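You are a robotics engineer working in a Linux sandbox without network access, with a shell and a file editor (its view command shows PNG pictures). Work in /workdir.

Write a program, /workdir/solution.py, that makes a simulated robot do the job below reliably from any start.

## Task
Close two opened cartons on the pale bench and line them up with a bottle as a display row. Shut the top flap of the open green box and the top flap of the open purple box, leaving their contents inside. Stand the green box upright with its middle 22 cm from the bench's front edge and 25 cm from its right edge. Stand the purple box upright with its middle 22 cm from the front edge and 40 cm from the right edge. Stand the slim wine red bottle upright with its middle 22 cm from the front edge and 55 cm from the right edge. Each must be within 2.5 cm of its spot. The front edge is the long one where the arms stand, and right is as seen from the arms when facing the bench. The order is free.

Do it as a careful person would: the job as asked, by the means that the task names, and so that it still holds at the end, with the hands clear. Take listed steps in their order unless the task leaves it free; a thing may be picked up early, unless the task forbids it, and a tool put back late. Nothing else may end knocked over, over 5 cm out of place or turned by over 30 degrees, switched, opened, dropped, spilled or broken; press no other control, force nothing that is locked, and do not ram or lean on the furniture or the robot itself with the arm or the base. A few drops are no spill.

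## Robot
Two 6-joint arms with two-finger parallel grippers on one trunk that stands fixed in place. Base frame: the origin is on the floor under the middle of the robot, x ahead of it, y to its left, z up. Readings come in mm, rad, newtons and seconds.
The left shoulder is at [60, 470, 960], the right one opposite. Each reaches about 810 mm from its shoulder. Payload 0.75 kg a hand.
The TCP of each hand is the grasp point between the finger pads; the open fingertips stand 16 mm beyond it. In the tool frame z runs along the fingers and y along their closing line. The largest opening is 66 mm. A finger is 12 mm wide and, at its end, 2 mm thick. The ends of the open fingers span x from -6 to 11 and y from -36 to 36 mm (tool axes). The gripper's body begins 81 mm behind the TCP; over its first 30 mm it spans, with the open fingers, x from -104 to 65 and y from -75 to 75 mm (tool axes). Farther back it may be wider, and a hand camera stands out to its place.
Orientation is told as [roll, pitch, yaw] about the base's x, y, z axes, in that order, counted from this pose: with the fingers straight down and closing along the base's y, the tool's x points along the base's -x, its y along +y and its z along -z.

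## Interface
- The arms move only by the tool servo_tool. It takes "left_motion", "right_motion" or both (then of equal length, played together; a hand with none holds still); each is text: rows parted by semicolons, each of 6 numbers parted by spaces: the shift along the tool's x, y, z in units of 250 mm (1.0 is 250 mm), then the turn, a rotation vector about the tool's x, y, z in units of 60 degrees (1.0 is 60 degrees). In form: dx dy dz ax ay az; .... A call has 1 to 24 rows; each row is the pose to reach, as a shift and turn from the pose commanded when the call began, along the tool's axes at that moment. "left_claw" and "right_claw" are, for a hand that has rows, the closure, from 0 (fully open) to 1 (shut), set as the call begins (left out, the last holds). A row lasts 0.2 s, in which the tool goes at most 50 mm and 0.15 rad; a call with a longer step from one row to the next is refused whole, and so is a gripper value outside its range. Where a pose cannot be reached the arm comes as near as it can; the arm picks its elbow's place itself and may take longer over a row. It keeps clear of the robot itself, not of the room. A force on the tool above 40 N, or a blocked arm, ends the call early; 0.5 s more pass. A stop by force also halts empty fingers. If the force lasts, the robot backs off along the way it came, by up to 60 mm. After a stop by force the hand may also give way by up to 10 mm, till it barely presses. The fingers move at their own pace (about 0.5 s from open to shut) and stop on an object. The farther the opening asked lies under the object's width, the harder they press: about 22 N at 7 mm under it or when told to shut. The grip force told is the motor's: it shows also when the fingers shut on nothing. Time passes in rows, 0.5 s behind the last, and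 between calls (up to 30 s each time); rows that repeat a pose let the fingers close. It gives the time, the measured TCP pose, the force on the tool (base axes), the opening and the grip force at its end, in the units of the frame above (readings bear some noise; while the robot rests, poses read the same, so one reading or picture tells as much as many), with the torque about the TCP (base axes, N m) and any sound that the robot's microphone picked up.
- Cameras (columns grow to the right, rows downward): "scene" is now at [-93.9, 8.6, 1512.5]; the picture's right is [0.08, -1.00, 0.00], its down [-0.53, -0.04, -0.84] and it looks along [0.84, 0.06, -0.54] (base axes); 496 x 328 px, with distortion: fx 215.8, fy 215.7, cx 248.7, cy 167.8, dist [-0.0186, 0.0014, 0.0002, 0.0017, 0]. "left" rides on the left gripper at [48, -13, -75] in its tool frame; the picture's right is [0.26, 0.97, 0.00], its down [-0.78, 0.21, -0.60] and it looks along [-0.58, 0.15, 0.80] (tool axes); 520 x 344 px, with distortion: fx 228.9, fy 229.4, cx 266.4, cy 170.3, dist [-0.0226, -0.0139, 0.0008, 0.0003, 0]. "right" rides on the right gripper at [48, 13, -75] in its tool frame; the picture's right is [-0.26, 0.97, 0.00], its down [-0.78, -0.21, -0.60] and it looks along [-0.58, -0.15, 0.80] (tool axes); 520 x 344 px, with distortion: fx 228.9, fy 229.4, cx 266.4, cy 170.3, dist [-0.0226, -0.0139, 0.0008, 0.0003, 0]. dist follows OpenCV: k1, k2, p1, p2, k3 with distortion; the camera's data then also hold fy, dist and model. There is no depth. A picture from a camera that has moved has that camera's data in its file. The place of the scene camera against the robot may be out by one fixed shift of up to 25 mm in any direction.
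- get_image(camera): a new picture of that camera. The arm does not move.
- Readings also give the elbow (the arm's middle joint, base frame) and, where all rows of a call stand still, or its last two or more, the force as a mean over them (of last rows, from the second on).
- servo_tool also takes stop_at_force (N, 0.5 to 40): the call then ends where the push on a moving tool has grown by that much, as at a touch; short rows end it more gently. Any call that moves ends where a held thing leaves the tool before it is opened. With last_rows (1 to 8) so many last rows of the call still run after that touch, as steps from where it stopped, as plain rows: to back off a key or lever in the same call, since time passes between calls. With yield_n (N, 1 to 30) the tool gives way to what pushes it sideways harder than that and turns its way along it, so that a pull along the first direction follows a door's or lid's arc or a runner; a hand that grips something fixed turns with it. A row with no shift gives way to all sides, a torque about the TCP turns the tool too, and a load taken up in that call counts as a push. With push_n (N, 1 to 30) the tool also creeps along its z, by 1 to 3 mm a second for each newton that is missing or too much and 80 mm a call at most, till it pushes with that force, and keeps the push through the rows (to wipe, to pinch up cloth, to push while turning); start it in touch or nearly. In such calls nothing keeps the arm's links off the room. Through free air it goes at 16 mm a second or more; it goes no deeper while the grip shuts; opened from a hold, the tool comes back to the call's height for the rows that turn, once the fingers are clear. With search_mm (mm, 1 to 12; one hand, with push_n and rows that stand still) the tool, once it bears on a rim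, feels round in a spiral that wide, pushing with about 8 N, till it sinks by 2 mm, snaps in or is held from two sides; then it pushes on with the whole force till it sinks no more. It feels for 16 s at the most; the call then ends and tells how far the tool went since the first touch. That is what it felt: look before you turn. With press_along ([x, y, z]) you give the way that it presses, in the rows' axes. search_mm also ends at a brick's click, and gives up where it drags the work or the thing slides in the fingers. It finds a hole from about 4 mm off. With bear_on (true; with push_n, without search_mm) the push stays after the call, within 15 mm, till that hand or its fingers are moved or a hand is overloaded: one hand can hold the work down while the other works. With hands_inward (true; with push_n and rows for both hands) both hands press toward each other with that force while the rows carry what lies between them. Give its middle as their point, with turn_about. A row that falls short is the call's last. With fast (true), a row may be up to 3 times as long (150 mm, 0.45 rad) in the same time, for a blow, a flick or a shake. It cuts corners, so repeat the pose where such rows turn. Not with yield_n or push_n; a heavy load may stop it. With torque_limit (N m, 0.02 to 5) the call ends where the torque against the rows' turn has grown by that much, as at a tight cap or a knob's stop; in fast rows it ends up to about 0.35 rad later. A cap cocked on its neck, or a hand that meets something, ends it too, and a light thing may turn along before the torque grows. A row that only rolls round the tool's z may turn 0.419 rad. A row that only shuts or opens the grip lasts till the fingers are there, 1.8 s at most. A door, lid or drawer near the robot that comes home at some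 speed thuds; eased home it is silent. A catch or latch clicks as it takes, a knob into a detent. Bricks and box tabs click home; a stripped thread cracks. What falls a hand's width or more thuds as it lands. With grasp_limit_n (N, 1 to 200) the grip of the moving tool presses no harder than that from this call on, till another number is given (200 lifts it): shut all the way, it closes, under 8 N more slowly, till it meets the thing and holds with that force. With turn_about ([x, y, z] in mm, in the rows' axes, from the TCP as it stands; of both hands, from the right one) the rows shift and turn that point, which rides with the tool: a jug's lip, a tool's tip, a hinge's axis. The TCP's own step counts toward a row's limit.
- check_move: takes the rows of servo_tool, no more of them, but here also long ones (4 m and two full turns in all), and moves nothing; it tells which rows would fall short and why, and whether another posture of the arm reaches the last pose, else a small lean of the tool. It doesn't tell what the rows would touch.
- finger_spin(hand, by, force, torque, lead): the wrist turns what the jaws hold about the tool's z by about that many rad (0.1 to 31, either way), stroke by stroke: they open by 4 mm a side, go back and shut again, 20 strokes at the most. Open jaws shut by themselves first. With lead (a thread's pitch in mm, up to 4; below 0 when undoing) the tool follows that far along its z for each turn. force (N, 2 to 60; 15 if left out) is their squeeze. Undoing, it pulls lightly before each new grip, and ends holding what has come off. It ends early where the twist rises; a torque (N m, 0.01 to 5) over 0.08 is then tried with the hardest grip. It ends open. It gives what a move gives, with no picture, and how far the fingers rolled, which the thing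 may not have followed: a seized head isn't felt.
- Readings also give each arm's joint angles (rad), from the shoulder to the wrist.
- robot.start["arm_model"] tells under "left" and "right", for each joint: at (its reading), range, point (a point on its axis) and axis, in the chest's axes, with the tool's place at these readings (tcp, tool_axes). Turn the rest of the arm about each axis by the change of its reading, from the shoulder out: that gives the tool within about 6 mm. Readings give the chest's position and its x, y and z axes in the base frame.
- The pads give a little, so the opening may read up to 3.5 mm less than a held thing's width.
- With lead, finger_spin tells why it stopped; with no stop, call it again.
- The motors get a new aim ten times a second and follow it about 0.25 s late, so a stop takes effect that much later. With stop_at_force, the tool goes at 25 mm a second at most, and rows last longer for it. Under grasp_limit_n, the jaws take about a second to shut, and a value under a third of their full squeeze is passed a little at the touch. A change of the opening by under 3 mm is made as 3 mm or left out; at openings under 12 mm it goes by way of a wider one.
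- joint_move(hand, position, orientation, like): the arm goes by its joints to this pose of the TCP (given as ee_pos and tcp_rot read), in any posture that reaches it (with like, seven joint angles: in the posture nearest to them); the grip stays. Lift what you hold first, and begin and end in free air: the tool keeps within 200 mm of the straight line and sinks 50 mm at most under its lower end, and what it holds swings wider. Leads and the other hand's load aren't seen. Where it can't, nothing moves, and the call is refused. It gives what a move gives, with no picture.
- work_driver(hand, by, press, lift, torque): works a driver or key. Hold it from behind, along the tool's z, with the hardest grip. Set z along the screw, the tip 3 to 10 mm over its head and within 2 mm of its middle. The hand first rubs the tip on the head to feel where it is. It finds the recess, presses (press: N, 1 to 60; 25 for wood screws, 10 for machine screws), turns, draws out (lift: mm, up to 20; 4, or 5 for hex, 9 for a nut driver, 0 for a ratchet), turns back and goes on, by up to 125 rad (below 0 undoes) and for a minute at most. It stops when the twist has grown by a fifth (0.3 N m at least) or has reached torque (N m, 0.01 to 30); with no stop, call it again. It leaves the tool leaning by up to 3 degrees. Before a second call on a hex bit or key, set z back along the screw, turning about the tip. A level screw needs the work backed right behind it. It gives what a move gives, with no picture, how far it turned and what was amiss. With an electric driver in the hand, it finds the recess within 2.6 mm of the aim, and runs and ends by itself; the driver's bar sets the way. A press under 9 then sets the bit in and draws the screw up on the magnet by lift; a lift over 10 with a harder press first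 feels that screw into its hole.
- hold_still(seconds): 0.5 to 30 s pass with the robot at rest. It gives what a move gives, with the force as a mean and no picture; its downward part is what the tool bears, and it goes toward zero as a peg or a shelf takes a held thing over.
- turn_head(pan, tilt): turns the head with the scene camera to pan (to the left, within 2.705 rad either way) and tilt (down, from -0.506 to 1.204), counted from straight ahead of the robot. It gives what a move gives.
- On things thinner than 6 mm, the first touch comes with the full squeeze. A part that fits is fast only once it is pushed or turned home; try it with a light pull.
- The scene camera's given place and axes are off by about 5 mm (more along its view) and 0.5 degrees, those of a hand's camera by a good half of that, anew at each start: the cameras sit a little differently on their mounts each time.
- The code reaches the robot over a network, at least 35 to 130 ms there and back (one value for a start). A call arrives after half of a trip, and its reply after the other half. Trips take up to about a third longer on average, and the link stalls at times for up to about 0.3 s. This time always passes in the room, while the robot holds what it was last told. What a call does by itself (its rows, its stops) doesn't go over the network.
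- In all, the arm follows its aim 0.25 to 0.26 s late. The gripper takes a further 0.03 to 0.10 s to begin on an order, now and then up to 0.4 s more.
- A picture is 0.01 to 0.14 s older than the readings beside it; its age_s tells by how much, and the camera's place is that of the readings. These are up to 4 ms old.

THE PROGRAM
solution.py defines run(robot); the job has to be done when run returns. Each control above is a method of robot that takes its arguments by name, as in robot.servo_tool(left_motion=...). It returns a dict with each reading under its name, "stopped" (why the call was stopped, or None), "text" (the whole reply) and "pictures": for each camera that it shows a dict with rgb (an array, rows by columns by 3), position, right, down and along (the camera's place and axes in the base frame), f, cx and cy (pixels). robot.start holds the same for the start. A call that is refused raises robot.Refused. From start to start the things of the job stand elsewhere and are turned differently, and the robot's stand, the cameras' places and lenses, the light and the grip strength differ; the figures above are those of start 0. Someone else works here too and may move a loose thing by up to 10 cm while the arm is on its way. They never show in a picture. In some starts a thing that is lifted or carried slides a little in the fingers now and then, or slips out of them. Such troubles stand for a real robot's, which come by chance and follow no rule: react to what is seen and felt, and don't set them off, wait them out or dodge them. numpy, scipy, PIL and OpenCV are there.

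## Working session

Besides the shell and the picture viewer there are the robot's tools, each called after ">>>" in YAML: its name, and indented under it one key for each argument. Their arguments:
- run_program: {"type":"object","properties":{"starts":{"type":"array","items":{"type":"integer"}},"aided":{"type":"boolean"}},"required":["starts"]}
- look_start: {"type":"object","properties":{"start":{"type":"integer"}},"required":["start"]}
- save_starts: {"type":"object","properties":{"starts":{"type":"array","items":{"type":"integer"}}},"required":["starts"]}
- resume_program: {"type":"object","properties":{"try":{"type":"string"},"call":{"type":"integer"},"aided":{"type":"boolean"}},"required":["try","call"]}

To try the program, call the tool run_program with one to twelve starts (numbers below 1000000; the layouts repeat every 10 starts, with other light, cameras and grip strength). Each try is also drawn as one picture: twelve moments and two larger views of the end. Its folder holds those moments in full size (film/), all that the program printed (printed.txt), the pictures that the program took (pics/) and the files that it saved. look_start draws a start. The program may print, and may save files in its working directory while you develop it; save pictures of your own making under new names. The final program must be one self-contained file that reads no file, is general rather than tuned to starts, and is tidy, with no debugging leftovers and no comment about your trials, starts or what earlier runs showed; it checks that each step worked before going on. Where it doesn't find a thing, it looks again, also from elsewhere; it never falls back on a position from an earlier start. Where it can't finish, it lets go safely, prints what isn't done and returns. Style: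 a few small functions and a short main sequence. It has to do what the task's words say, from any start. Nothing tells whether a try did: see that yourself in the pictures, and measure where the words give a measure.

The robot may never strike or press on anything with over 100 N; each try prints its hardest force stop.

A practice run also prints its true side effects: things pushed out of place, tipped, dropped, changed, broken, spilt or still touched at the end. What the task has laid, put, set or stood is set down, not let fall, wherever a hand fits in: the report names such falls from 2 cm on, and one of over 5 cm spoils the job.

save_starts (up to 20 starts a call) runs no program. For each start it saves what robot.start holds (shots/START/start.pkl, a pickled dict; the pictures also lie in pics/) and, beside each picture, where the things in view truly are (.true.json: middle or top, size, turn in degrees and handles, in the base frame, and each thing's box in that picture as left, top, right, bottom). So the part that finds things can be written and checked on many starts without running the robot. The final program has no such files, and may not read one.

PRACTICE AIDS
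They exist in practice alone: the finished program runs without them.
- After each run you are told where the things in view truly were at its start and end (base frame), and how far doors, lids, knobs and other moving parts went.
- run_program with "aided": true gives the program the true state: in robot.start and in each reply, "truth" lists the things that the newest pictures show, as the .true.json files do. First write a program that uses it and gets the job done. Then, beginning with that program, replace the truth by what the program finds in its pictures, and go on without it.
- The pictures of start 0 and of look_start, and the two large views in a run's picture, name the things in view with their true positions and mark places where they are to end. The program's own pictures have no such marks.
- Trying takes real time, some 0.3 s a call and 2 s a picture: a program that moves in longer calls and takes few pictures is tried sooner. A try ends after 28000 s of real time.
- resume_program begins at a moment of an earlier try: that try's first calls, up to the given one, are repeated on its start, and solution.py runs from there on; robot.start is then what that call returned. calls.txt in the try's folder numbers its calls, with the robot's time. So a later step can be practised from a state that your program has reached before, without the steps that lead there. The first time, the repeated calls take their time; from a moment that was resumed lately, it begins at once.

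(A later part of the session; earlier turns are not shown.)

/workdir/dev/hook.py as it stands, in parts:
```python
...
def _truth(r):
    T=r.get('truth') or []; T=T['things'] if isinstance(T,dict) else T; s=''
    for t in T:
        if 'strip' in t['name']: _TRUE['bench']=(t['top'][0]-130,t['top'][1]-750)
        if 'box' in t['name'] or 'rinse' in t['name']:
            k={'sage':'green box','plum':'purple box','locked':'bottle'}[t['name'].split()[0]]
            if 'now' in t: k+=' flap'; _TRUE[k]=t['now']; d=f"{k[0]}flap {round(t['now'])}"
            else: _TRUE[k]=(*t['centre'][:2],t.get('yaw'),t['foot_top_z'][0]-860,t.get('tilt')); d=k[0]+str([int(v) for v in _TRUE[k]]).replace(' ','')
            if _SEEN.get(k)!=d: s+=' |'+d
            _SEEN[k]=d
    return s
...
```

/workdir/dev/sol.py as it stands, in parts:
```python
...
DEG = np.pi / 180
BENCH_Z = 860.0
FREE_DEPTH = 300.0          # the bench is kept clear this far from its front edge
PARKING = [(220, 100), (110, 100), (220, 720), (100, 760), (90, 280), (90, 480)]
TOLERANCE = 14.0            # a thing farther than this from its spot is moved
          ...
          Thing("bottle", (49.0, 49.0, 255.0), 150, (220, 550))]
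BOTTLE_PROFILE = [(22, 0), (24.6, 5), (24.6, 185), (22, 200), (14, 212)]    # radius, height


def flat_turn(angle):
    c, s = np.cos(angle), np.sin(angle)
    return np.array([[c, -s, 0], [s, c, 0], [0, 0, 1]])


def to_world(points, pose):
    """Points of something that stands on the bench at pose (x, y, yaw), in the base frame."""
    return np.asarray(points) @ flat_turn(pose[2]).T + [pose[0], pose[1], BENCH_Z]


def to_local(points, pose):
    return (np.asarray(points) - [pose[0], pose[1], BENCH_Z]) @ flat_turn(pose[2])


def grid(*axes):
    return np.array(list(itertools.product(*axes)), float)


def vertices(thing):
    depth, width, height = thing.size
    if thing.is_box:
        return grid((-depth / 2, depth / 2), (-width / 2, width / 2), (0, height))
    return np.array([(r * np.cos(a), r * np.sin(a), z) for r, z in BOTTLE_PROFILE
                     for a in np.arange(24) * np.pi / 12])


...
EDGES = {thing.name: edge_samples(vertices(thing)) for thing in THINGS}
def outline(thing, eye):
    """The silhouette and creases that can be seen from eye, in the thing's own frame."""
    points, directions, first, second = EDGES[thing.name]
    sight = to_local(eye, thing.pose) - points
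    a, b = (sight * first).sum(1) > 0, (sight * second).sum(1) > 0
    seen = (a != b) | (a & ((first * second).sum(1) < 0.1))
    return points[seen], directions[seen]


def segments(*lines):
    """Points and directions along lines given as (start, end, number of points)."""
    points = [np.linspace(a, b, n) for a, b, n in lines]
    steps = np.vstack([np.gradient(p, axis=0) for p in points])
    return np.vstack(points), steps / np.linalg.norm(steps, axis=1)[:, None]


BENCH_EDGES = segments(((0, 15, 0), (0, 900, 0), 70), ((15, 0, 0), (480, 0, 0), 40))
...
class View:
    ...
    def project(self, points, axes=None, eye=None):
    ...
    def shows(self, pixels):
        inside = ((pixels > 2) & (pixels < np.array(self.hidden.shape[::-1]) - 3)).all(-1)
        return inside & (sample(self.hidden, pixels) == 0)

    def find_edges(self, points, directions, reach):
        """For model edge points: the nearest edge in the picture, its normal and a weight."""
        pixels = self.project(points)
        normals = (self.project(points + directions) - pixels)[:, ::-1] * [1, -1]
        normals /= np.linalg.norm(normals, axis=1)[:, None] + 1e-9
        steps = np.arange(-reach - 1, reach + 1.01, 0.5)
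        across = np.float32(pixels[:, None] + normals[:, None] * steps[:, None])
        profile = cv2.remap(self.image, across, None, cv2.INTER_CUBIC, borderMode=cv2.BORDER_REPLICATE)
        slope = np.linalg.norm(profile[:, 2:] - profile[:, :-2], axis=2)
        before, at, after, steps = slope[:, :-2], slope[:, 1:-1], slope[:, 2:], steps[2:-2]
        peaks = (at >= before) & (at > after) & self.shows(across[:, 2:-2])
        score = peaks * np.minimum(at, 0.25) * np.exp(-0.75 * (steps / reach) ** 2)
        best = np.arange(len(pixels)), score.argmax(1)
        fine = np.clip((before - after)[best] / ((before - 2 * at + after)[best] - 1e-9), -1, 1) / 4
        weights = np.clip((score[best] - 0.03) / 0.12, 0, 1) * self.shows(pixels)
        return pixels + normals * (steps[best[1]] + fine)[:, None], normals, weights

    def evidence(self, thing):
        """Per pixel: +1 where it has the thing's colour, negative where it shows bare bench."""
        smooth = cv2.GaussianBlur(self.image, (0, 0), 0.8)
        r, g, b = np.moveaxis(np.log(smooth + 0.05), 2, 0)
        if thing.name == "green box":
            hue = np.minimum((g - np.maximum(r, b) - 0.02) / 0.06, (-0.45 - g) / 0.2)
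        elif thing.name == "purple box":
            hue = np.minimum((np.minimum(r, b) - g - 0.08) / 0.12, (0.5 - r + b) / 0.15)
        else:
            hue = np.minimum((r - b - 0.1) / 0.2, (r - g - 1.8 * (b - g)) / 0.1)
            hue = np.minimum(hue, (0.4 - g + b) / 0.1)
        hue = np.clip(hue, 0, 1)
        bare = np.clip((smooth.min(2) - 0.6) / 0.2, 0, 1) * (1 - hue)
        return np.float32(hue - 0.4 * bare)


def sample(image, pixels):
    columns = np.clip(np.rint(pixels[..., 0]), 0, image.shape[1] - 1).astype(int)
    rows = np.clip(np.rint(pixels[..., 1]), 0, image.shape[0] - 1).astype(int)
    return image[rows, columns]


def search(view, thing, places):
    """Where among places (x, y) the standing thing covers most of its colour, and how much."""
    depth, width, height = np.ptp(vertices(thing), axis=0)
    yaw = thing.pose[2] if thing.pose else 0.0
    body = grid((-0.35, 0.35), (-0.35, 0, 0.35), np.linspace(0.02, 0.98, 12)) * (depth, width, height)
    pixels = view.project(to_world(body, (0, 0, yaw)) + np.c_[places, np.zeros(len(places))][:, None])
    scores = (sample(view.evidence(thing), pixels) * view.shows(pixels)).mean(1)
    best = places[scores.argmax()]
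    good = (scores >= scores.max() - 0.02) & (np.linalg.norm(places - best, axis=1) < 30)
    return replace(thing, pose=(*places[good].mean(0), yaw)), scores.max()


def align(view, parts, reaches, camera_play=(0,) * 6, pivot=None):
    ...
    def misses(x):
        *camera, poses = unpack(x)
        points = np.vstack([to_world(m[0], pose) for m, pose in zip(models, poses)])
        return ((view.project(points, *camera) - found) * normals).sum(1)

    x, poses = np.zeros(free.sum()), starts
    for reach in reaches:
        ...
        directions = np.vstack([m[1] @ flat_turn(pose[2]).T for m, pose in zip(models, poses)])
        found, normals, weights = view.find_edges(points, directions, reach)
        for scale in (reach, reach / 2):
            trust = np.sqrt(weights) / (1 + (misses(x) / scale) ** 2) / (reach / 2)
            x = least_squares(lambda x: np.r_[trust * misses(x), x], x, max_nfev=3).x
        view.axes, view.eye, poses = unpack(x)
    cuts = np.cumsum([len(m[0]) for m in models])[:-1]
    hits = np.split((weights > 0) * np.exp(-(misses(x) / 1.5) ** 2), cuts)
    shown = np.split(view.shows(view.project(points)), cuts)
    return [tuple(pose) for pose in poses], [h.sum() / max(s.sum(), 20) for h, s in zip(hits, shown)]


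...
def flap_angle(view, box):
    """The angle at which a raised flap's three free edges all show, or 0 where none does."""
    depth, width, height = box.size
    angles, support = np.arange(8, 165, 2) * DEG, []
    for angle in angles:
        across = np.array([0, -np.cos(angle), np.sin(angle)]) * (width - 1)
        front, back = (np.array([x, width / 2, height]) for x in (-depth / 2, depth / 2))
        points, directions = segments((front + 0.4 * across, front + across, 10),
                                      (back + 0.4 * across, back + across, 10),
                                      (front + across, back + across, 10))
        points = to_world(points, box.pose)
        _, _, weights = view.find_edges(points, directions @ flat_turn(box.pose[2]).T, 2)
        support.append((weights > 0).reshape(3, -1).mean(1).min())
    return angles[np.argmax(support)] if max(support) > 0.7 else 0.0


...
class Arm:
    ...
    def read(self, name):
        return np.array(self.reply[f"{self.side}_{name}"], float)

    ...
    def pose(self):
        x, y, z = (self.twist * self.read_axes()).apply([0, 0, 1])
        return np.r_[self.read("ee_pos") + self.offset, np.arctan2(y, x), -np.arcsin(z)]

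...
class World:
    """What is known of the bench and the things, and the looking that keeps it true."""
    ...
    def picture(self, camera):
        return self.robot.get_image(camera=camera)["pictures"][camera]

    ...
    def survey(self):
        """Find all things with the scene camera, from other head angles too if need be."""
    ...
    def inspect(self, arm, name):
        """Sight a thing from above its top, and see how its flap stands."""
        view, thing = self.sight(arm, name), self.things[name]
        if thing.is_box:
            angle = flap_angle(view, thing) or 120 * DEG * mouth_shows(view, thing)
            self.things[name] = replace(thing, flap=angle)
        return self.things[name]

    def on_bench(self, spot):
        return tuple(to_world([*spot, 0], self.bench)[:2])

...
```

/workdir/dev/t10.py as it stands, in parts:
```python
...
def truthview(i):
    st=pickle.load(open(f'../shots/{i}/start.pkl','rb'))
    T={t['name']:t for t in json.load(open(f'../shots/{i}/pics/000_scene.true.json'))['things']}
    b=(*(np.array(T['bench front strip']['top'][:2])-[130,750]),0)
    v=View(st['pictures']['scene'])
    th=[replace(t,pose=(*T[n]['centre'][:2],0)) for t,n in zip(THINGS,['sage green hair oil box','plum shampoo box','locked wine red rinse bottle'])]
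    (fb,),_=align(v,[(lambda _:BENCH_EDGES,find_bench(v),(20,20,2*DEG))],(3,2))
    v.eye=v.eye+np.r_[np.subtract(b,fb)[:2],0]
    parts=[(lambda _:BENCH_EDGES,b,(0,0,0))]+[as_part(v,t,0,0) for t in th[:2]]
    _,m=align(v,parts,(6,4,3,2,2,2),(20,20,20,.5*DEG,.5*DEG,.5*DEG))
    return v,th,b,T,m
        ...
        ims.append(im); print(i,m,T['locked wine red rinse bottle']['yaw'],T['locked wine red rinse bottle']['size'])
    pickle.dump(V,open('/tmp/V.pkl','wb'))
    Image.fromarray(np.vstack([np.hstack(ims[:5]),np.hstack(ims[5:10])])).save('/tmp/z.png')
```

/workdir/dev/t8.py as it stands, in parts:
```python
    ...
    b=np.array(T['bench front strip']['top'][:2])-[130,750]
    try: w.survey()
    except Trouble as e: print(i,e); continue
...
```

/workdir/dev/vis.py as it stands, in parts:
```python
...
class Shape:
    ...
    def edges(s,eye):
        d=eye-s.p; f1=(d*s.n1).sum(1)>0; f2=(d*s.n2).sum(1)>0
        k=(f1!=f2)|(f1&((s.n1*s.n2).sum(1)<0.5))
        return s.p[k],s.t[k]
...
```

View /tmp/z.png

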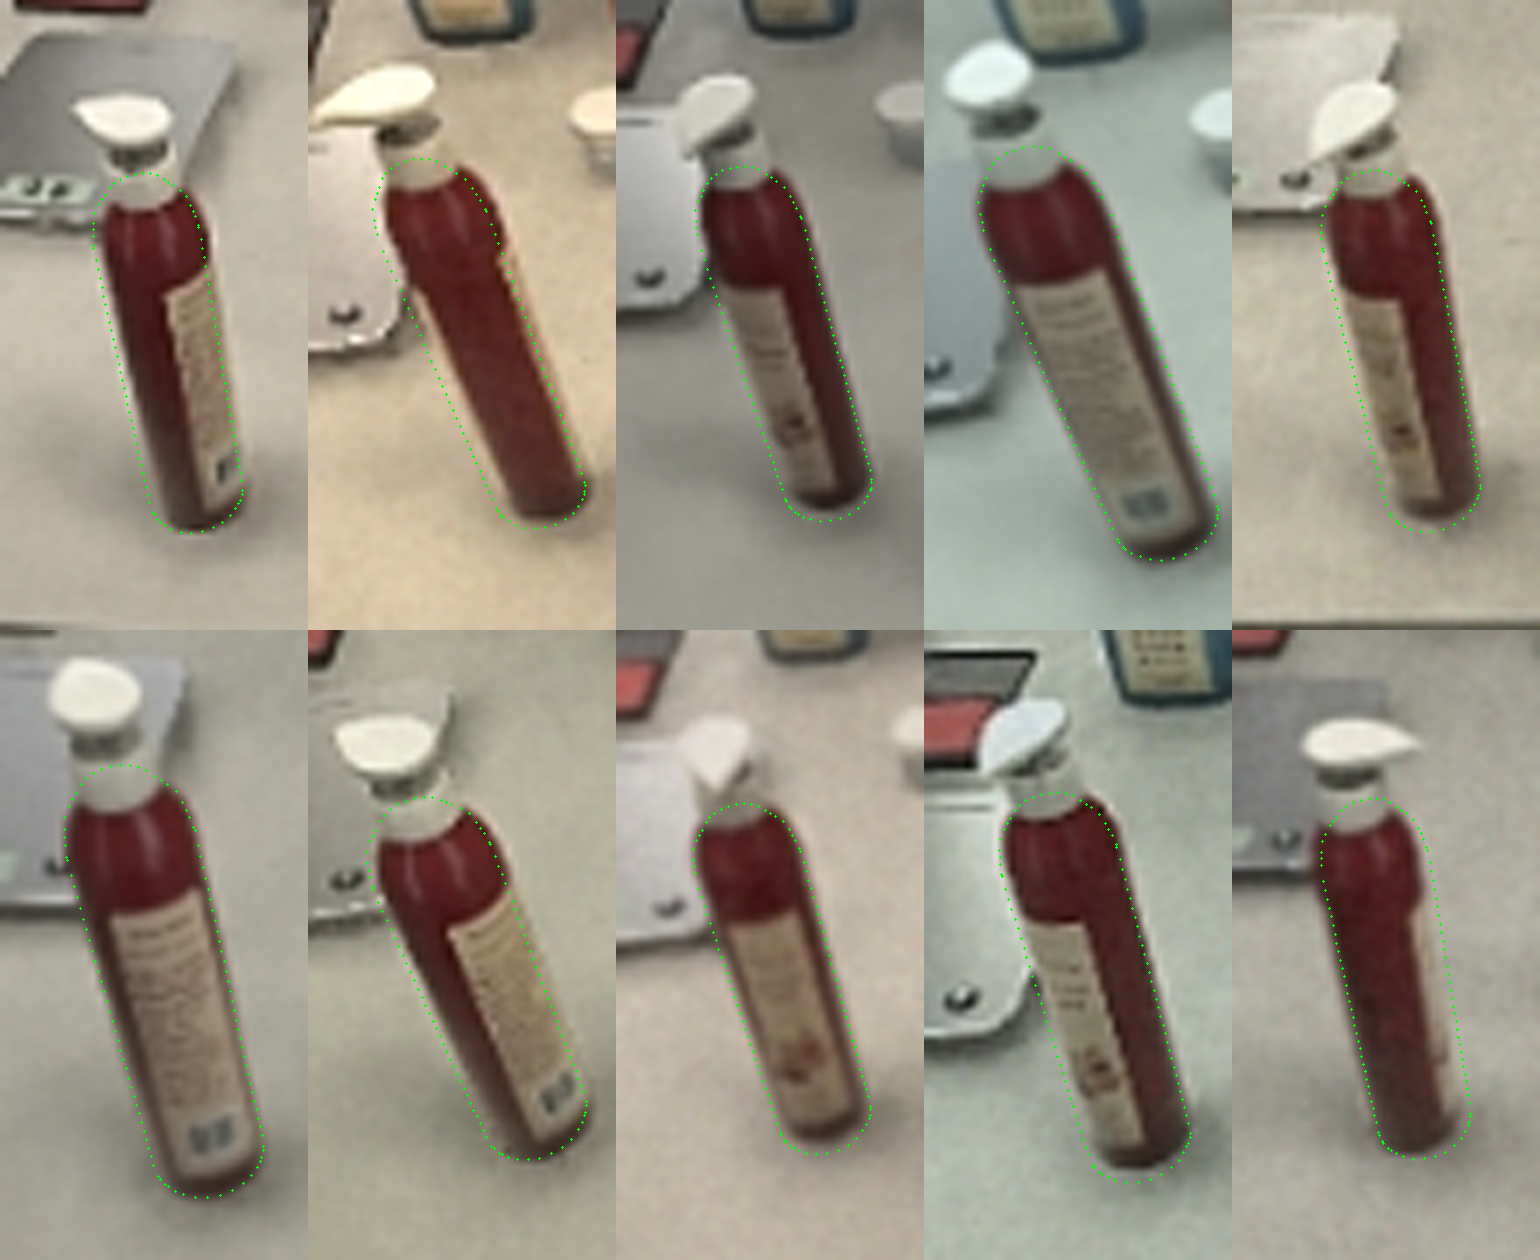

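```bash
cd /workdir/dev; cat > t11.py <<'EOF'
import pickle
from sol import *
from PIL import Image
np.set_printoptions(precision=2,suppress=True,linewidth=200)
V=pickle.load(open('/tmp/V.pkl','rb'))
acc=[];acc2=[]
for i,(v,th,b,T) in enumerate(V):
    t=T['locked wine red rinse bottle']; a=t['yaw']*DEG
    c=np.array(t['centre'][:2])+5*np.array([-np.sin(a),np.cos(a)])
    d=c-v.eye[:2]; h=np.arctan2(d[1],d[0])
    P=grid([0],np.arange(40,-40,-.25),np.arange(290,-50,-.25)).reshape(320,-1,3).transpose(1,0,2)
    px=v.project(to_world(P,(*c,h)))
    raw=np.float32(v.lens['rgb'])*(v.image.mean((0,1))/np.float32(v.lens['rgb']).mean((0,1)))
    im=cv2.remap(raw,np.float32(px),None,cv2.INTER_CUBIC); acc.append((np.linalg.norm(d),im))
    s=sample(np.log(cv2.GaussianBlur(v.image,(0,0),.8)+.05),v.project(to_world(grid([-20],[-12,0,12],[160,170,180,190]),(*c,h))))
    f=np.c_[s[:,0]-s[:,1],s[:,2]-s[:,1],s[:,1]]
    s=sample(np.log(cv2.GaussianBlur(v.image,(0,0),.8)+.05),v.project(to_world(grid([-38],[-12,0,12],[60,100,140,190]),th[1].pose)))
    g=np.c_[s[:,0]-s[:,1],s[:,2]-s[:,1],s[:,1]]
    print(i,round(np.linalg.norm(d)),f.min(0),f.max(0),'purple',g.min(0),g.max(0))
acc.sort(key=lambda a:a[0])
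out=np.hstack([np.mean([a[1] for a in acc[k:k+5]],0) for k in range(0,20,5)])
out=np.uint8(np.clip(out*210,0,255))
for z in range(0,280,20): out[int((290-z)*4),::6]=(0,255,0); cv2.putText(out,str(z),(0,int((290-z)*4)),0,.45,(0,0,255))
for k in range(4):
    for y in(-24.5,-15,15,24.5): out[::6,k*320+int((40-y)*4)]=(0,255,0)
print([np.mean([a[0] for a in acc[k:k+5]]) for k in range(0,20,5)])
Image.fromarray(out).save('/tmp/z.png')
EOF
python3 t11.py
```

```text
0 580 [ 0.11 -0.1  -1.58] [ 0.75  0.08 -0.33] purple [ 0.27  0.19 -1.74] [ 0.65  0.55 -0.98]
1 621 [ 0.44 -0.12 -1.64] [ 0.75  0.05 -1.12] purple [ 0.4   0.33 -1.84] [ 0.62  0.51 -1.44]
2 632 [ 0.19 -0.08 -1.58] [ 0.79  0.05 -0.6 ] purple [ 0.42  0.34 -1.88] [ 0.67  0.6  -1.43]
3 652 [ 0.12 -0.11 -1.62] [ 0.76  0.06 -0.44] purple [ 0.39  0.31 -1.94] [ 0.62  0.56 -1.51]
4 552 [ 0.17 -0.09 -1.59] [ 0.75  0.06 -0.6 ] purple [ 0.26  0.18 -1.84] [ 0.67  0.55 -1.04]
5 574 [ 0.11 -0.09 -1.57] [ 0.81  0.1  -0.21] purple [ 0.27  0.19 -1.74] [ 0.65  0.59 -0.97]
6 525 [ 0.12 -0.09 -1.54] [ 0.8   0.09 -0.22] purple [ 0.25  0.17 -1.79] [ 0.65  0.57 -0.96]
7 617 [ 0.16 -0.11 -1.76] [ 0.83  0.05 -0.54] purple [ 0.42  0.3  -2.01] [ 0.65  0.54 -1.6 ]
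8 663 [ 0.22 -0.09 -1.55] [ 0.75  0.06 -0.61] purple [ 0.24  0.15 -1.81] [ 0.63  0.52 -1.02]
9 569 [ 0.45 -0.05 -1.6 ] [ 0.79  0.08 -1.06] purple [ 0.28  0.21 -1.68] [ 0.63  0.55 -0.98]
10 594 [ 0.12 -0.09 -1.68] [ 0.81  0.08 -0.32] purple [ 0.26  0.18 -1.69] [ 0.62  0.54 -0.97]
11 611 [ 0.54 -0.07 -1.75] [ 0.85  0.06 -1.27] purple [ 0.39  0.3  -1.93] [ 0.66  0.57 -1.44]
12 636 [ 0.19 -0.08 -1.47] [ 0.74  0.07 -0.56] purple [ 0.37  0.3  -1.8 ] [ 0.63  0.55 -1.38]
13 659 [ 0.12 -0.11 -1.68] [ 0.86  0.05 -0.37] purple [ 0.35  0.26 -1.92] [ 0.67  0.58 -1.36]
14 557 [ 0.18 -0.07 -1.66] [ 0.79  0.08 -0.68] purple [ 0.27  0.19 -1.77] [ 0.62  0.53 -1.02]
15 561 [ 0.1  -0.13 -1.52] [ 0.76  0.06 -0.26] purple [ 0.27  0.17 -1.78] [ 0.67  0.56 -1.  ]
16 514 [ 0.12 -0.1  -1.59] [ 0.83  0.08 -0.25] purple [ 0.25  0.17 -1.77] [ 0.65  0.57 -0.96]
17 641 [ 0.22 -0.07 -1.65] [ 0.84  0.06 -0.65] purple [ 0.37  0.29 -1.78] [ 0.63  0.54 -1.28]
18 684 [ 0.15 -0.08 -1.49] [ 0.75  0.07 -0.39] purple [ 0.26  0.18 -1.78] [ 0.65  0.57 -1.01]
19 559 [ 0.52 -0.05 -1.66] [ 0.8   0.07 -1.21] purple [ 0.26  0.18 -1.78] [ 0.63  0.54 -1.01]
[np.float64(541.4892982531785), np.float64(575.9079319370941), np.float64(623.4161344267579), np.float64(659.6640468062853)]
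```

View /tmp/z.png

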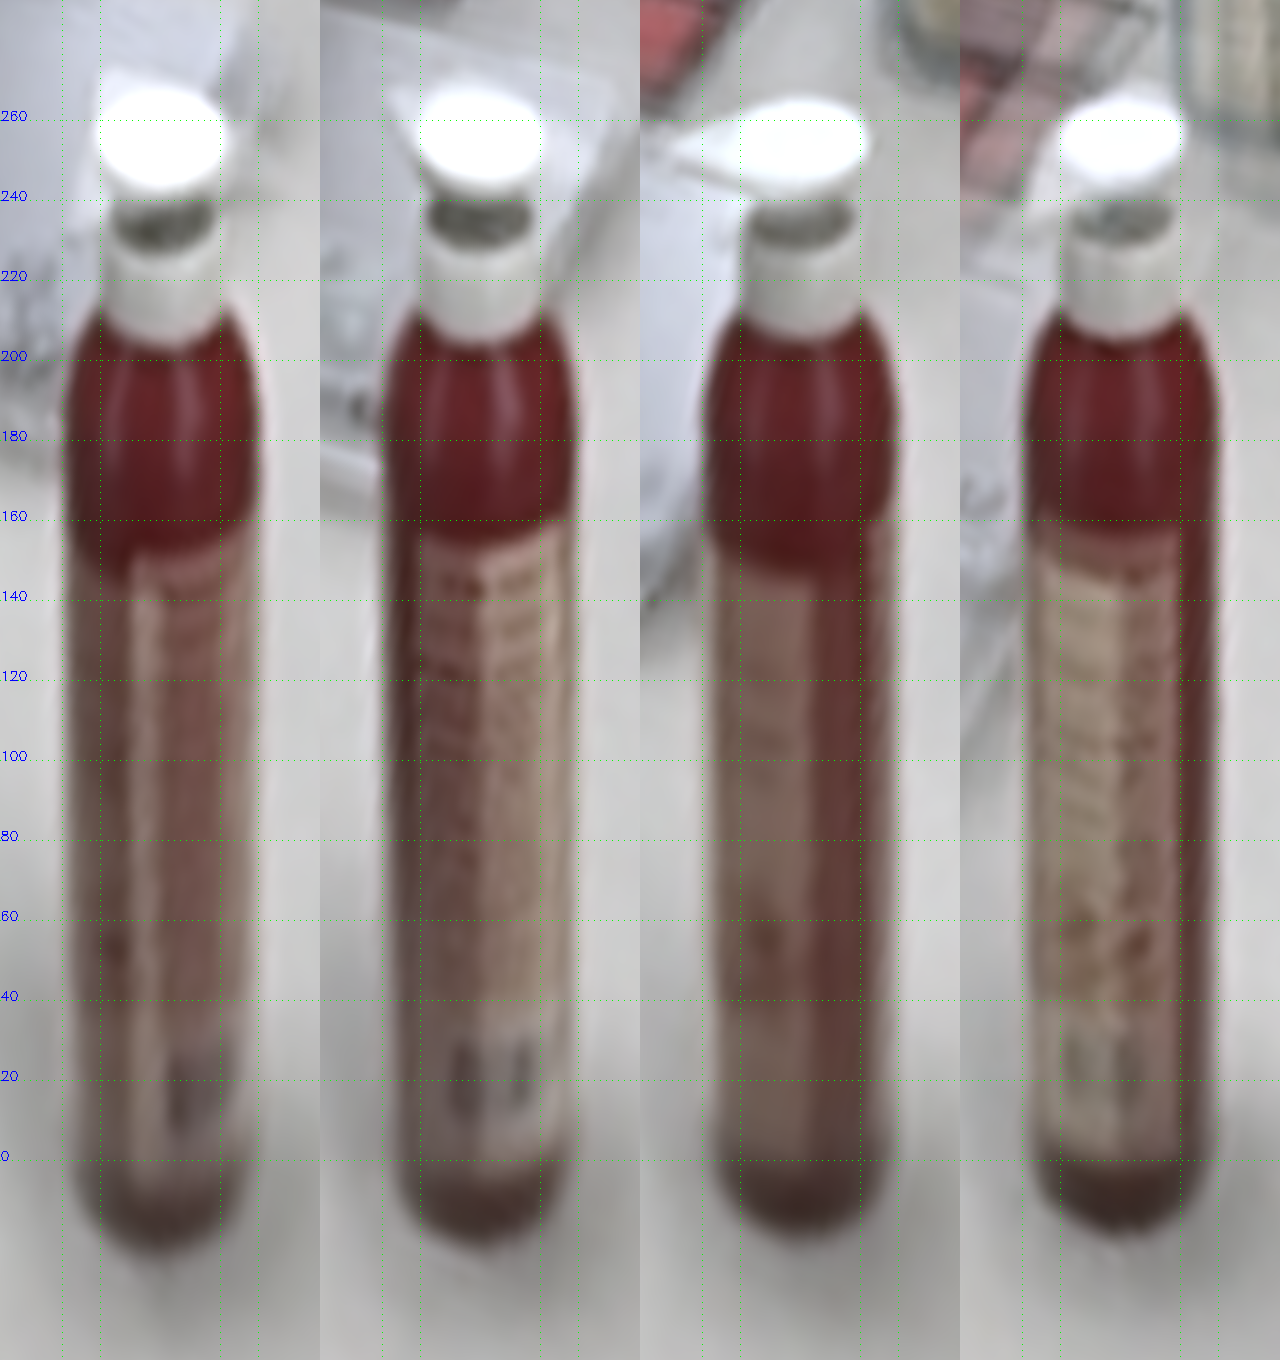

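```bash
cd /workdir/dev; python3 - <<'EOF'
import re
s=open('sol.py').read()
def rep(a,b,n=1):
    global s
    assert s.count(a)>=1,a
    s=s.replace(a,b)
rep("BOTTLE_PROFILE = [(22, 0), (24.6, 5), (24.6, 185), (22, 200), (14, 212)]    # radius, height",
    "BOTTLE_PROFILE = [(19, 0), (24.2, 7), (24.4, 184), (21.8, 200), (15.5, 216)]    # radius, height")
rep('''    """The silhouette and creases that can be seen from eye, in the thing's own frame."""
    points, directions, first, second = EDGES[thing.name]
    sight = to_local(eye, thing.pose) - points
    a, b = (sight * first).sum(1) > 0, (sight * second).sum(1) > 0
    seen = (a != b) | (a & ((first * second).sum(1) < 0.1))
    return points[seen], directions[seen]
''','''    """The edges that can be seen from eye: points, directions and, on the silhouette, the way out."""
    points, directions, first, second = EDGES[thing.name]
    sight = to_local(eye, thing.pose) - points
    a, b = (sight * first).sum(1) > 0, (sight * second).sum(1) > 0
    rim = (a != b) & (thing.is_box | (points[:, 2] < points[:, 2].max() - 1))
    seen = rim | (a & b & ((first * second).sum(1) < 0.5))
    return points[seen], directions[seen], ((first + second) * rim[:, None])[seen]
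''')
rep('''    """Points and directions along lines given as (start, end, number of points)."""''','''    """Edges, in the form of an outline, along lines given as (start, end, number of points)."""''')
rep("return np.vstack(points), steps / np.linalg.norm(steps, axis=1)[:, None]","return np.vstack(points), steps / np.linalg.norm(steps, axis=1)[:, None], 0 * steps")
rep('''    def find_edges(self, points, directions, reach):
        """For model edge points: the nearest edge in the picture, its normal and a weight."""
        pixels = self.project(points)
        normals = (self.project(points + directions) - pixels)[:, ::-1] * [1, -1]
        normals /= np.linalg.norm(normals, axis=1)[:, None] + 1e-9
''','''    def find_edges(self, edges, pose, reach):
        """For each point of an outline: the nearest edge in the picture, its normal and a weight."""
        pixels, onward, outward = (self.project(to_world(edges[0] + step, pose)) for step in (0, *edges[1:]))
        normals = (onward - pixels)[:, ::-1] * [1, -1]
        normals /= np.linalg.norm(normals, axis=1)[:, None] + 1e-9
        paler_side = ((outward - pixels) * normals).sum(1)[:, None]
''')
rep('''        slope = np.linalg.norm(profile[:, 2:] - profile[:, :-2], axis=2)
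''','''        change = profile[:, 2:] - profile[:, :-2]
        slope, ceiling = np.linalg.norm(change, axis=2), np.where(change[:, 1:-1].sum(2) * paler_side < 0, 0.07, 0.25)
''')
rep("np.minimum(at, 0.25)","np.minimum(at, ceiling)")
rep('''        points = np.vstack([to_world(m[0], pose) for m, pose in zip(models, poses)])
        directions = np.vstack([m[1] @ flat_turn(pose[2]).T for m, pose in zip(models, poses)])
        found, normals, weights = view.find_edges(points, directions, reach)
''','''        nearest = [view.find_edges(model, pose, reach) for model, pose in zip(models, poses)]
        found, normals, weights = map(np.concatenate, zip(*nearest))
''')
rep("shown = np.split(view.shows(view.project(points)), cuts)","shown = [view.shows(view.project(to_world(m[0], pose))) for m, pose in zip(models, poses)]")
rep('''        points, directions = segments((front + 0.4 * across, front + across, 10),
                                      (back + 0.4 * across, back + across, 10),
                                      (front + across, back + across, 10))
        points = to_world(points, box.pose)
        _, _, weights = view.find_edges(points, directions @ flat_turn(box.pose[2]).T, 2)
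''','''        edges = segments((front + 0.4 * across, front + across, 10), (back + 0.4 * across, back + across, 10),
                         (front + across, back + across, 10))
        _, _, weights = view.find_edges(edges, box.pose, 2)
''')
rep('''            hue = np.minimum((r - b - 0.1) / 0.2, (r - g - 1.8 * (b - g)) / 0.1)
            hue = np.minimum(hue, (0.4 - g + b) / 0.1)
''','''            hue = np.minimum((r - g - 0.1 - 2 * np.abs(b - g)) / 0.2, (-0.3 - r) / 0.2)
''')
rep('''    depth, width, height = np.ptp(vertices(thing), axis=0)
    yaw = thing.pose[2] if thing.pose else 0.0
    body = grid((-0.35, 0.35), (-0.35, 0, 0.35), np.linspace(0.02, 0.98, 12)) * (depth, width, height)
''','''    yaw = thing.pose[2] if thing.pose else 0.0
    spread = 0.35 if thing.is_box else 0.2
    body = grid((-spread, spread), (-spread, 0, spread), np.linspace(0.02, 0.98, 16)) * thing.size
    weights = np.ones(len(body)) if thing.is_box else np.interp(body[:, 2], *zip(*BOTTLE_REDNESS))
''')
rep("scores = (sample(view.evidence(thing), pixels) * view.shows(pixels)).mean(1)","scores = (sample(view.evidence(thing), pixels) * view.shows(pixels) * weights).mean(1)")
rep("\n\n\ndef flat_turn","\nBOTTLE_REDNESS = [(165, 0.3), (170, 4), (205, 4), (220, -1.5)]                  # height, weight\n\n\ndef flat_turn")
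rep("FREE_DEPTH = 300.0          # the bench is kept clear this far from its front edge\n","")
open('sol.py','w').write(s)
t=open('t8.py').read()
t=t.replace("    try: w.survey()","    t=T['locked wine red rinse bottle']; a=t['yaw']*DEG; t['centre'][:2]=t['centre'][:2]+5*np.array([-np.sin(a),np.cos(a)])\n    try: w.survey()")
open('t8.py','w').write(t)
h=open('hook.py').read()
h=h.replace("else: _TRUE[k]=(*t['centre'][:2],","else: _TRUE[k]=(*(t['centre'][:2]+5*(k=='bottle')*np.array([-np.sin(t['yaw']*DEG),np.cos(t['yaw']*DEG)])),")
open('hook.py','w').write(h)
EOF
python3 t8.py no
```

```text
0 bench [15.3  9.1] -0.4 dz -2.8 | [2.6 1. ] 2.0 | [ 2.  -2.9] -4.4 | [0.7 0.7] 0.0 2.4
1 bench [13.6 -7.8] -1.1 dz 3.9 | [0.3 2.7] -0.5 | [1.8 1. ] -0.9 | [2.8 4.5] 0.0 2.0
2 bench [  9.9 -22.6] -0.1 dz 8.4 | [0.6 4.6] 2.1 | [1.6 2. ] -0.5 | [2.7 6.1] 0.0 1.7
3 bench [-11.9 -15.3] 0.3 dz -0.1 | [0.5 2.9] 0.2 | [2.1 1.9] -0.1 | [1.  3.6] 0.0 1.7
4 bench [ 8.5 16.7] -0.1 dz -2.1 | [2.5 0.4] 0.4 | [ 2.9 -2.6] -2.9 | [0.8 0.9] 0.0 1.9
5 bench [16.7 15.6] 0.0 dz -1.1 | [0.4 1.4] 0.6 | [2.4 0.2] 0.1 | [1.7 2.3] 0.0 2.4
6 bench [14.8  8.4] 0.3 dz -9.7 | [0.1 1.8] 1.8 | [1.1 0.8] 0.1 | [-0.1  0.8] 0.0 1.9
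7 bench [  6.9 -11.8] -0.1 dz 6.0 | [1.  6.4] 0.2 | [3.3 4.3] -0.4 | [2.  7.9] 0.0 1.8
8 bench [ 4.3 19.3] 0.5 dz -1.6 | [0.7 4.4] 6.3 | [ 1.  -0.9] -2.4 | [1.6 3.2] 0.0 1.8
9 bench [11.4 -4.8] -0.2 dz -1.4 | [2.9 2.4] -0.5 | [ 2.3 -0.4] -2.7 | [2.3 2.5] 0.0 1.8
10 bench [ 19.3 -10.2] -0.3 dz 6.9 | [2.3 3.2] 1.7 | [2.8 0.3] -2.3 | [0.6 2.8] 0.0 1.8
11 bench [11.5 15.4] 0.3 dz 1.9 | [-0.6  2.1] 1.8 | [1.5 0.6] 0.3 | [1.1 2.1] 0.0 1.7
12 bench [ 16.5 -12.4] 0.0 dz -0.2 | [1.2 6.9] 2.7 | [3.7 3.2] -1.4 | [3.  8.6] 0.0 1.5
13 bench [  5.  -13.8] 0.3 dz -1.3 | [0.3 3.1] 0.3 | [1.3 2.5] 0.0 | [0.  3.1] 0.0 1.5
14 bench [ 8.8 -1.4] -0.1 dz -4.7 | [2.2 2.9] -0.4 | [2.2 1.3] -1.4 | [0.8 3.8] 0.0 1.6
15 bench [ 3.2 15.7] -0.0 dz -9.8 | [-2.  -1.3] 0.0 | [ 1.1 -0.9] -0.1 | [-0.5 -1.2] 0.0 1.5
16 bench [-9.5 10.5] 0.0 dz 2.6 | [-0.2  2.7] 2.5 | [1.7 1.2] -0.0 | [0.4 1.4] 0.0 1.6
17 bench [18.  17.7] 0.4 dz 1.4 | [-0.2  4.5] 3.0 | [1.3 2.8] 0.3 | [0.3 3.8] 0.0 2.2
18 bench [ 22.1 -17.5] -0.4 dz -1.1 | [3.2 4.6] 2.5 | [ 3.6 -1.4] -5.4 | [5.  6.9] 0.0 2.1
19 bench [-8.1  5. ] -0.2 dz 10.0 | [1.3 0.7] -1.1 | [2.4 0.2] -0.0 | [1.2 1.4] 0.0 1.9
```

```bash
cd /workdir/dev; timeout 550 python3 t8.py plan 0 1 2 3 4 5 6 7 8 9 2>&1 | grep -v bench
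```

```text
     l:g->[ 90. 480.] h2,-0 r2; l:shut g; r:p->[220. 100.] h-4,-0 r2; r:g->[220. 250.] h11,-0 r2; r:shut p; r:p->[220. 400.] h-0,12 r4; l:b->[220. 550.] h0,-0 r2; 6.9
     l:shut g; r:shut p; r:p->[220. 400.] h-1,19 r2; r:g->[220. 250.] h-0,-1 r3; l:b->[220. 550.] h0,-1 r2; 2.7
     l:shut g; r:shut p; r:p->[220. 400.] h-1,20 r2; r:g->[220. 250.] h2,-0 r3; l:b->[220. 550.] h0,-0 r2; 2.6
     l:shut g; r:shut p; r:p->[220. 400.] h-0,20 r2; r:g->[220. 250.] h0,0 r3; l:b->[220. 550.] h0,0 r2; 2.2
     r:shut p; r:g->[220. 100.] h6,-0 r4; r:shut g; r:p->[220. 400.] h-3,-0 r2; r:g->[220. 250.] h-0,-0 r2; l:b->[220. 550.] h0,-0 r2; 2.2
     r:shut p; l:g->[ 90. 480.] h1,0 r2; l:shut g; r:p->[220. 400.] h0,20 r2; r:g->[220. 250.] h0,0 r3; l:b->[220. 550.] h0,0 r2; 3.7
     l:shut g; r:shut p; r:p->[220. 400.] h0,30 r2; r:g->[220. 250.] h2,0 r4; l:b->[220. 550.] h0,0 r2; 3.0
     l:shut g; r:shut p; r:p->[220. 400.] h-0,20 r2; r:g->[220. 250.] h0,-0 r3; l:b->[220. 550.] h0,-0 r2; 2.6
     l:shut g; r:shut p; l:g->[ 90. 480.] h6,0 r2; r:p->[220. 400.] h-2,20 r2; r:g->[220. 250.] h6,0 r3; l:b->[220. 550.] h0,0 r2; 4.4
     r:shut p; l:g->[ 90. 480.] h-1,-0 r2; l:shut g; r:p->[220. 400.] h-3,20 r2; r:g->[220. 250.] h-0,-0 r3; l:b->[220. 550.] h0,-0 r2; 3.2
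```

```bash
cd /workdir/dev; python3 - <<'EOF'
import pickle
L=pickle.load(open('../runs/006_start0/log.pkl','rb'))
print(type(L),len(L)); 
e=L[11]; print(type(e), [type(x) for x in e] if not isinstance(e,dict) else e.keys())
EOF
cat base.py; cat t7.py
```

```text
<class 'list'> 236
<class 'tuple'> [<class 'str'>, <class 'dict'>, <class 'tuple'>]
import numpy as np, cv2, pickle, time
from scipy.spatial.transform import Rotation as Rot
SIDE = {"left": -1.0, "right": 1.0}
DOWN = np.diag([-1.0, 1.0, -1.0])
def rz(a): c,s=np.cos(a),np.sin(a); return np.array([[c,-s,0],[s,c,0],[0,0,1.]])
def ry(a): c,s=np.cos(a),np.sin(a); return np.array([[c,0,s],[0,1.,0],[-s,0,c]])
def rx(a): c,s=np.cos(a),np.sin(a); return np.array([[1.,0,0],[0,c,-s],[0,s,c]])
def fk(hand,q):
    s=SIDE[hand]; p=np.array([60,-470*s,960.])
    R=rz(s*q[0])@ry(q[1]); e=p+R@[60,0,300]
    R=R@ry(q[3]); w=e+R@[0,0,300]
    R=R@rz(s*q[4])@ry(q[5])@rz(s*q[6])
    return w+R@[0,0,200],R,e,w
LO=np.array([-3.05,-1.81,0,0.035,-3.05,-1.83,-3.05]);HI=np.array([3.05,1.22,0,3.1,3.05,2.19,3.05])
def ik(hand,p,R,flip=1):
    s=SIDE[hand]; w=np.asarray(p)-200*R[:,2]-[60,-470*s,960.]
    a=np.arctan2(w[1],w[0]); d=np.linalg.norm(w); U=np.hypot(60,300)
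    if d>U+300: return None
    el=np.arctan2(np.hypot(w[0],w[1]),w[2])
    q2=el-np.arccos((U*U+d*d-9e4)/(2*U*d))-np.arctan(.2)
    f=el+np.arccos((9e4+d*d-U*U)/(600*d))
    M=(rz(a)@ry(f)).T@R
    b=flip*np.arccos(np.clip(M[2,2],-1,1))
    return np.array([s*a,q2,0,f-q2,s*np.arctan2(flip*M[1,2],flip*M[0,2]),b,s*np.arctan2(flip*M[2,1],-flip*M[2,0])])
def aim(yaw,pitch,roll=0):
    """fingers head along yaw, pitched down; camera on top at roll 0 (degrees)"""
    return rz(np.radians(yaw))@ry(np.radians(90+pitch))@rz(np.pi+np.radians(roll))
def rpy(R): return Rot.from_matrix(R@DOWN.T).as_euler('xyz')
def unrpy(a): return Rot.from_euler('xyz',a).as_matrix()@DOWN
def camR(c): return np.array([c['right'],c['down'],c['along']]).T
def project(c,P,R=None,t=None):
    R=camR(c) if R is None else R; t=np.array(c['position']) if t is None else t
    Q=(np.asarray(P,float)-t)@R
    x,y=Q[...,0]/Q[...,2],Q[...,1]/Q[...,2]
    k1,k2,p1,p2,k3=c['dist']; r=x*x+y*y; g=1+k1*r+k2*r*r+k3*r**3
    return np.stack([c['f']*(x*g+2*p1*x*y+p2*(r+2*x*x))+c['cx'],c['fy']*(y*g+p1*(r+2*y*y)+2*p2*x*y)+c['cy']],-1)
from base import *
import sys
np.set_printoptions(precision=4,suppress=True,linewidth=150)
L=pickle.load(open(sys.argv[1]+'/log.pkl','rb'))
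prev={}; D=[];F=[]
for tag,r,cmd in L:
    if cmd is None: continue
    h=tag.split()[1]; q=np.array(r[h+'_joint angles']); qc=ik(h,*cmd)
    if h in prev and qc is not None:
        p,R,e,w=fk(h,q); sh=np.array([60,-470*SIDE[h],960])
        F.append((np.linalg.norm(w-sh),np.linalg.norm(r[h+'_ft_force'])))
        if not any(k in tag for k in('down','press','relax','close','open','jmove')):
            D.append((q-prev[h],qc-q,30<r[h+'_opening']<60,np.linalg.norm((p-sh)[:2]),np.linalg.norm((w-sh)[:2])))
    prev[h]=q
for j in(0,1,3,4,5,6):
    d=[x for x in D if abs(x[0][j])>.01]
    A=np.array([[1,np.sign(x[0][j]),x[4]/400-1,(x[4]/400-1)*np.sign(x[0][j]),x[2]*x[4]/400] for x in d]); b=np.array([x[1][j] for x in d])
    c=np.linalg.lstsq(A,b,rcond=None)[0]; print(j,c,(A@c-b).std().round(4))
F=np.array(F)
for a in range(200,600,40):
    k=(F[:,0]>=a)&(F[:,0]<a+40)
    if k.any(): print(a,F[k,1].max().round(),end='; ')
```

```bash
cd /workdir/dev; cat > draw.py <<'EOF'
from sol import *
import sol
from PIL import Image
def overlay(v,w,S=1,text=''):
    im=cv2.resize(np.ascontiguousarray(v.lens['rgb']),None,fx=S,fy=S,interpolation=cv2.INTER_CUBIC)
    im=np.uint8(255*(im/255.)**.75)
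    cs,_=cv2.findContours(cv2.resize(v.hidden,None,fx=S,fy=S),cv2.RETR_LIST,cv2.CHAIN_APPROX_SIMPLE); cv2.drawContours(im,cs,-1,(0,120,255),1)
    P=[to_world(outline(t,v.eye)[0],t.pose) for t in w.things.values() if t.pose]+[to_world(BENCH_EDGES[0],w.bench)]
    for p in v.project(np.vstack(P)): cv2.circle(im,(int((p[0]+.5)*S),int((p[1]+.5)*S)),1,(255,255,0),-1)
    cv2.putText(im,text,(3,im.shape[0]-6),0,.45,(0,255,0))
    return im
def sheet(ims,cols,f='/tmp/z.png'):
    h=max(i.shape[0] for i in ims); w=max(i.shape[1] for i in ims)
    W=Image.new('RGB',(w*cols,h*((len(ims)+cols-1)//cols)))
    for k,im in enumerate(ims): W.paste(Image.fromarray(im),((k%cols)*w,(k//cols)*h))
    W.save(f)
EOF
cat > t12.py <<'EOF'
import pickle
from draw import *
np.set_printoptions(precision=1,suppress=True,linewidth=200)
L=pickle.load(open('../runs/006_start0/log.pkl','rb'))
class Fake:
    Refused=ValueError
    start=L[0][1]
    def turn_head(s,**k): pass
    def get_image(s,camera): return s.cur
f=Fake(); w=World(f); TR={}; ims=[]
M=[]; al=sol.align
def al2(*a,**k):
    r=al(*a,**k); M.append(np.round(r[1],2).tolist()); return r
sol.align=al2
for i,(tag,r,c) in enumerate(L):
    T=r.get('truth') or []; T=T['things'] if isinstance(T,dict) else T
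    for t in T: TR[t['name']]=t
    for a in w.arms: a.reply=r
    f.cur=r; pics=r.get('pictures') or {}
    if i==0: continue
    if 'scene' in pics and w.bench is None: w.survey()
    for a in w.arms:
        if a.side in pics and r[a.side+'_opening']>64:
            b=np.array(TR['bench front strip']['top'][:2])-[130,750]
            for k,n in zip(list(w.things),['sage green hair oil box','plum shampoo box','locked wine red rinse bottle']):
                y=TR[n]['yaw']*DEG
                w.things[k]=replace(w.things[k],pose=(*w.on_bench(TR[n]['centre'][:2]-b+(k=='bottle')*5*np.array([-np.sin(y),np.cos(y)])),y*(k!='bottle')))
            name=min(w.things,key=lambda k:abs(w.things[k].pose[1]-a.pose()[1]))
            M.clear(); hv=w.hand_view; V=[]
            w.hand_view=lambda arm:(V.append(hv(arm)),V[-1])[1]
            try: w.inspect(a,name); res='ok'
            except Trouble as e: res=str(e)
            del w.hand_view
            t=w.things[name]
            print(i,L[i-1][0],name,'rel',to_local(a.pose()[:3],t.pose),res,a.offset,a.twist.as_rotvec()/DEG,M,t.is_box and (round(t.flap/DEG),TR[{'g':'sage green hair oil box flap','p':'plum shampoo box flap'}[name[0]]]['now']))
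            ims.append(overlay(V[-1],w,1,f'{i} {res}'))
sheet(ims[:12],3); sheet(ims[12:],3,'/tmp/z2.png')
EOF
python3 t12.py
```

```text
Traceback (most recent call last):
  File "/workdir/dev/t12.py", line 21, in <module>
    if 'scene' in pics and w.bench is None: w.survey()
                                            ~~~~~~~~^^
  File "/workdir/dev/sol.py", line 528, in survey
    view = self.scene_view()
  File "/workdir/dev/sol.py", line 507, in scene_view
    balls = arm.balls(arm.pose()[None], arm.read("opening"))
                      ~~~~~~~~^^
  File "/workdir/dev/sol.py", line 394, in pose
    x, y, z = (self.twist * self.read_axes()).apply([0, 0, 1])
                            ~~~~~~~~~~~~~~^^
  File "/workdir/dev/sol.py", line 391, in read_axes
    return Rotation.from_euler("xyz", self.read("tcp_rot")) * Rotation.from_euler("y", np.pi)
                                      ~~~~~~~~~^^^^^^^^^^^
  File "/workdir/dev/sol.py", line 385, in read
    return np.array(self.reply[f"{self.side}_{name}"], float)
                    ~~~~~~~~~~^^^^^^^^^^^^^^^^^^^^^^^
KeyError: 'right_tcp_rot'
```

View /tmp/z.png

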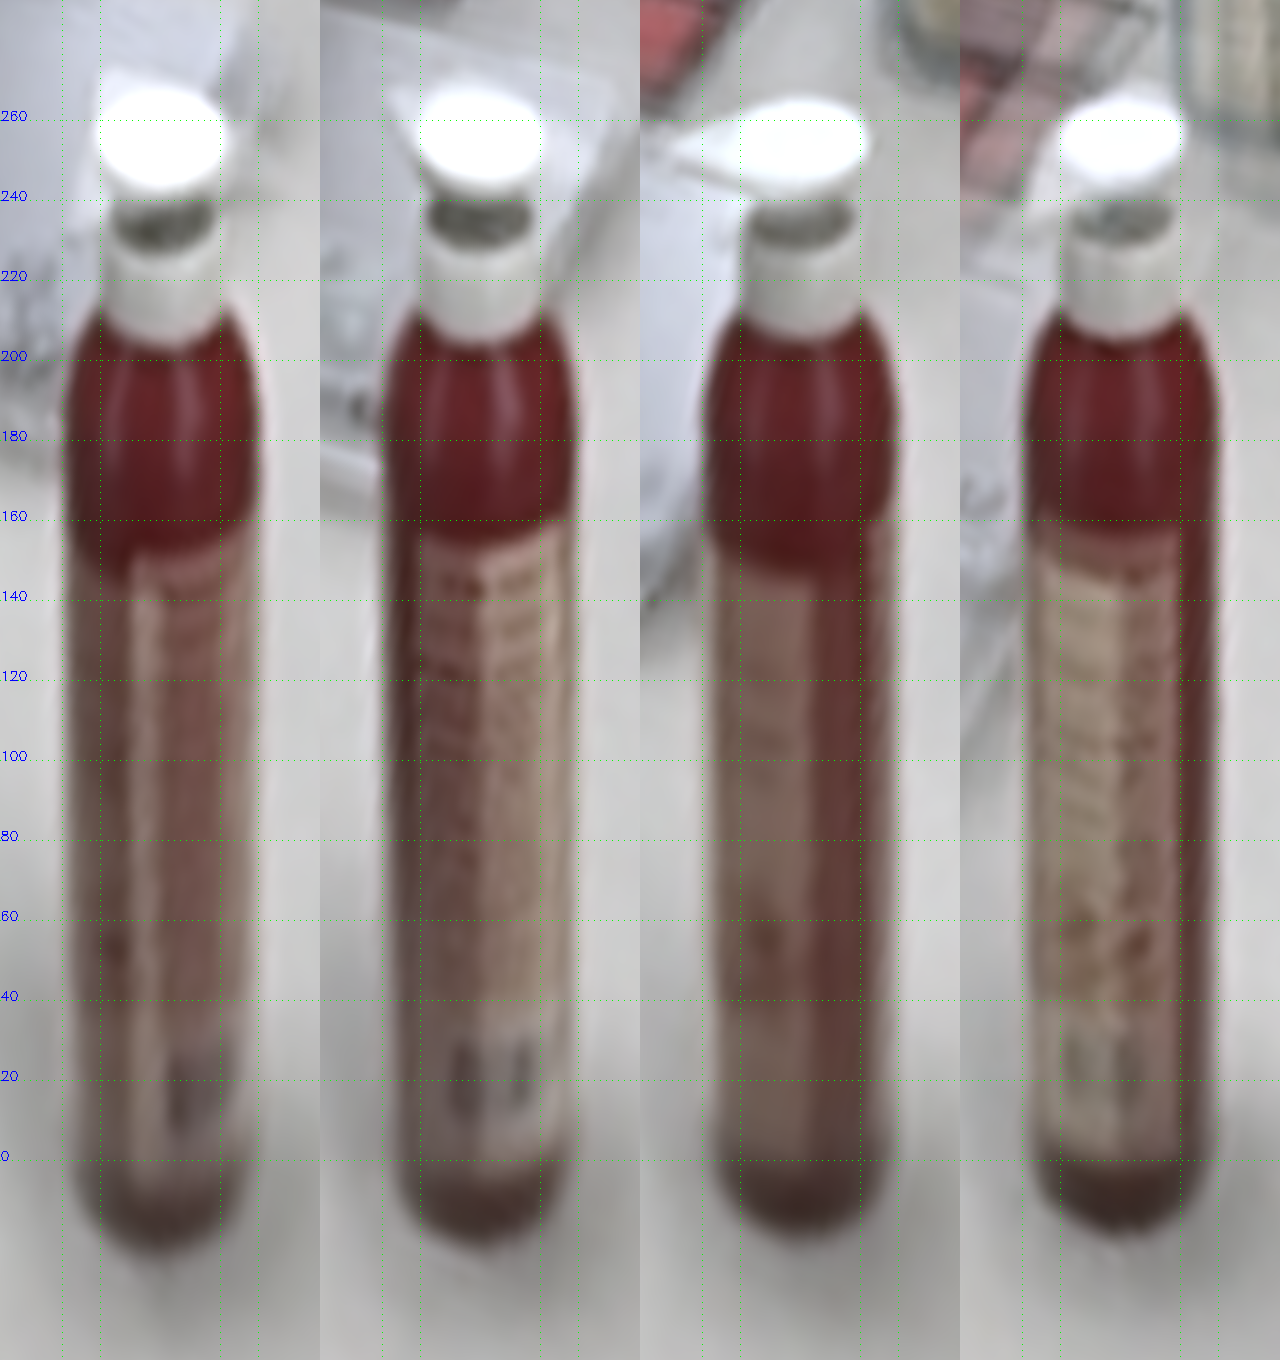

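```bash
cd /workdir/dev; sed -i "s/    for a in w.arms: a.reply=r/    for a in w.arms: a.reply=r if 'right_tcp_rot' in r else a.reply/" t12.py; python3 t12.py
```

```text
Traceback (most recent call last):
  File "/workdir/dev/t12.py", line 23, in <module>
    if a.side in pics and r[a.side+'_opening']>64:
                          ~^^^^^^^^^^^^^^^^^^^
KeyError: 'right_opening'
```

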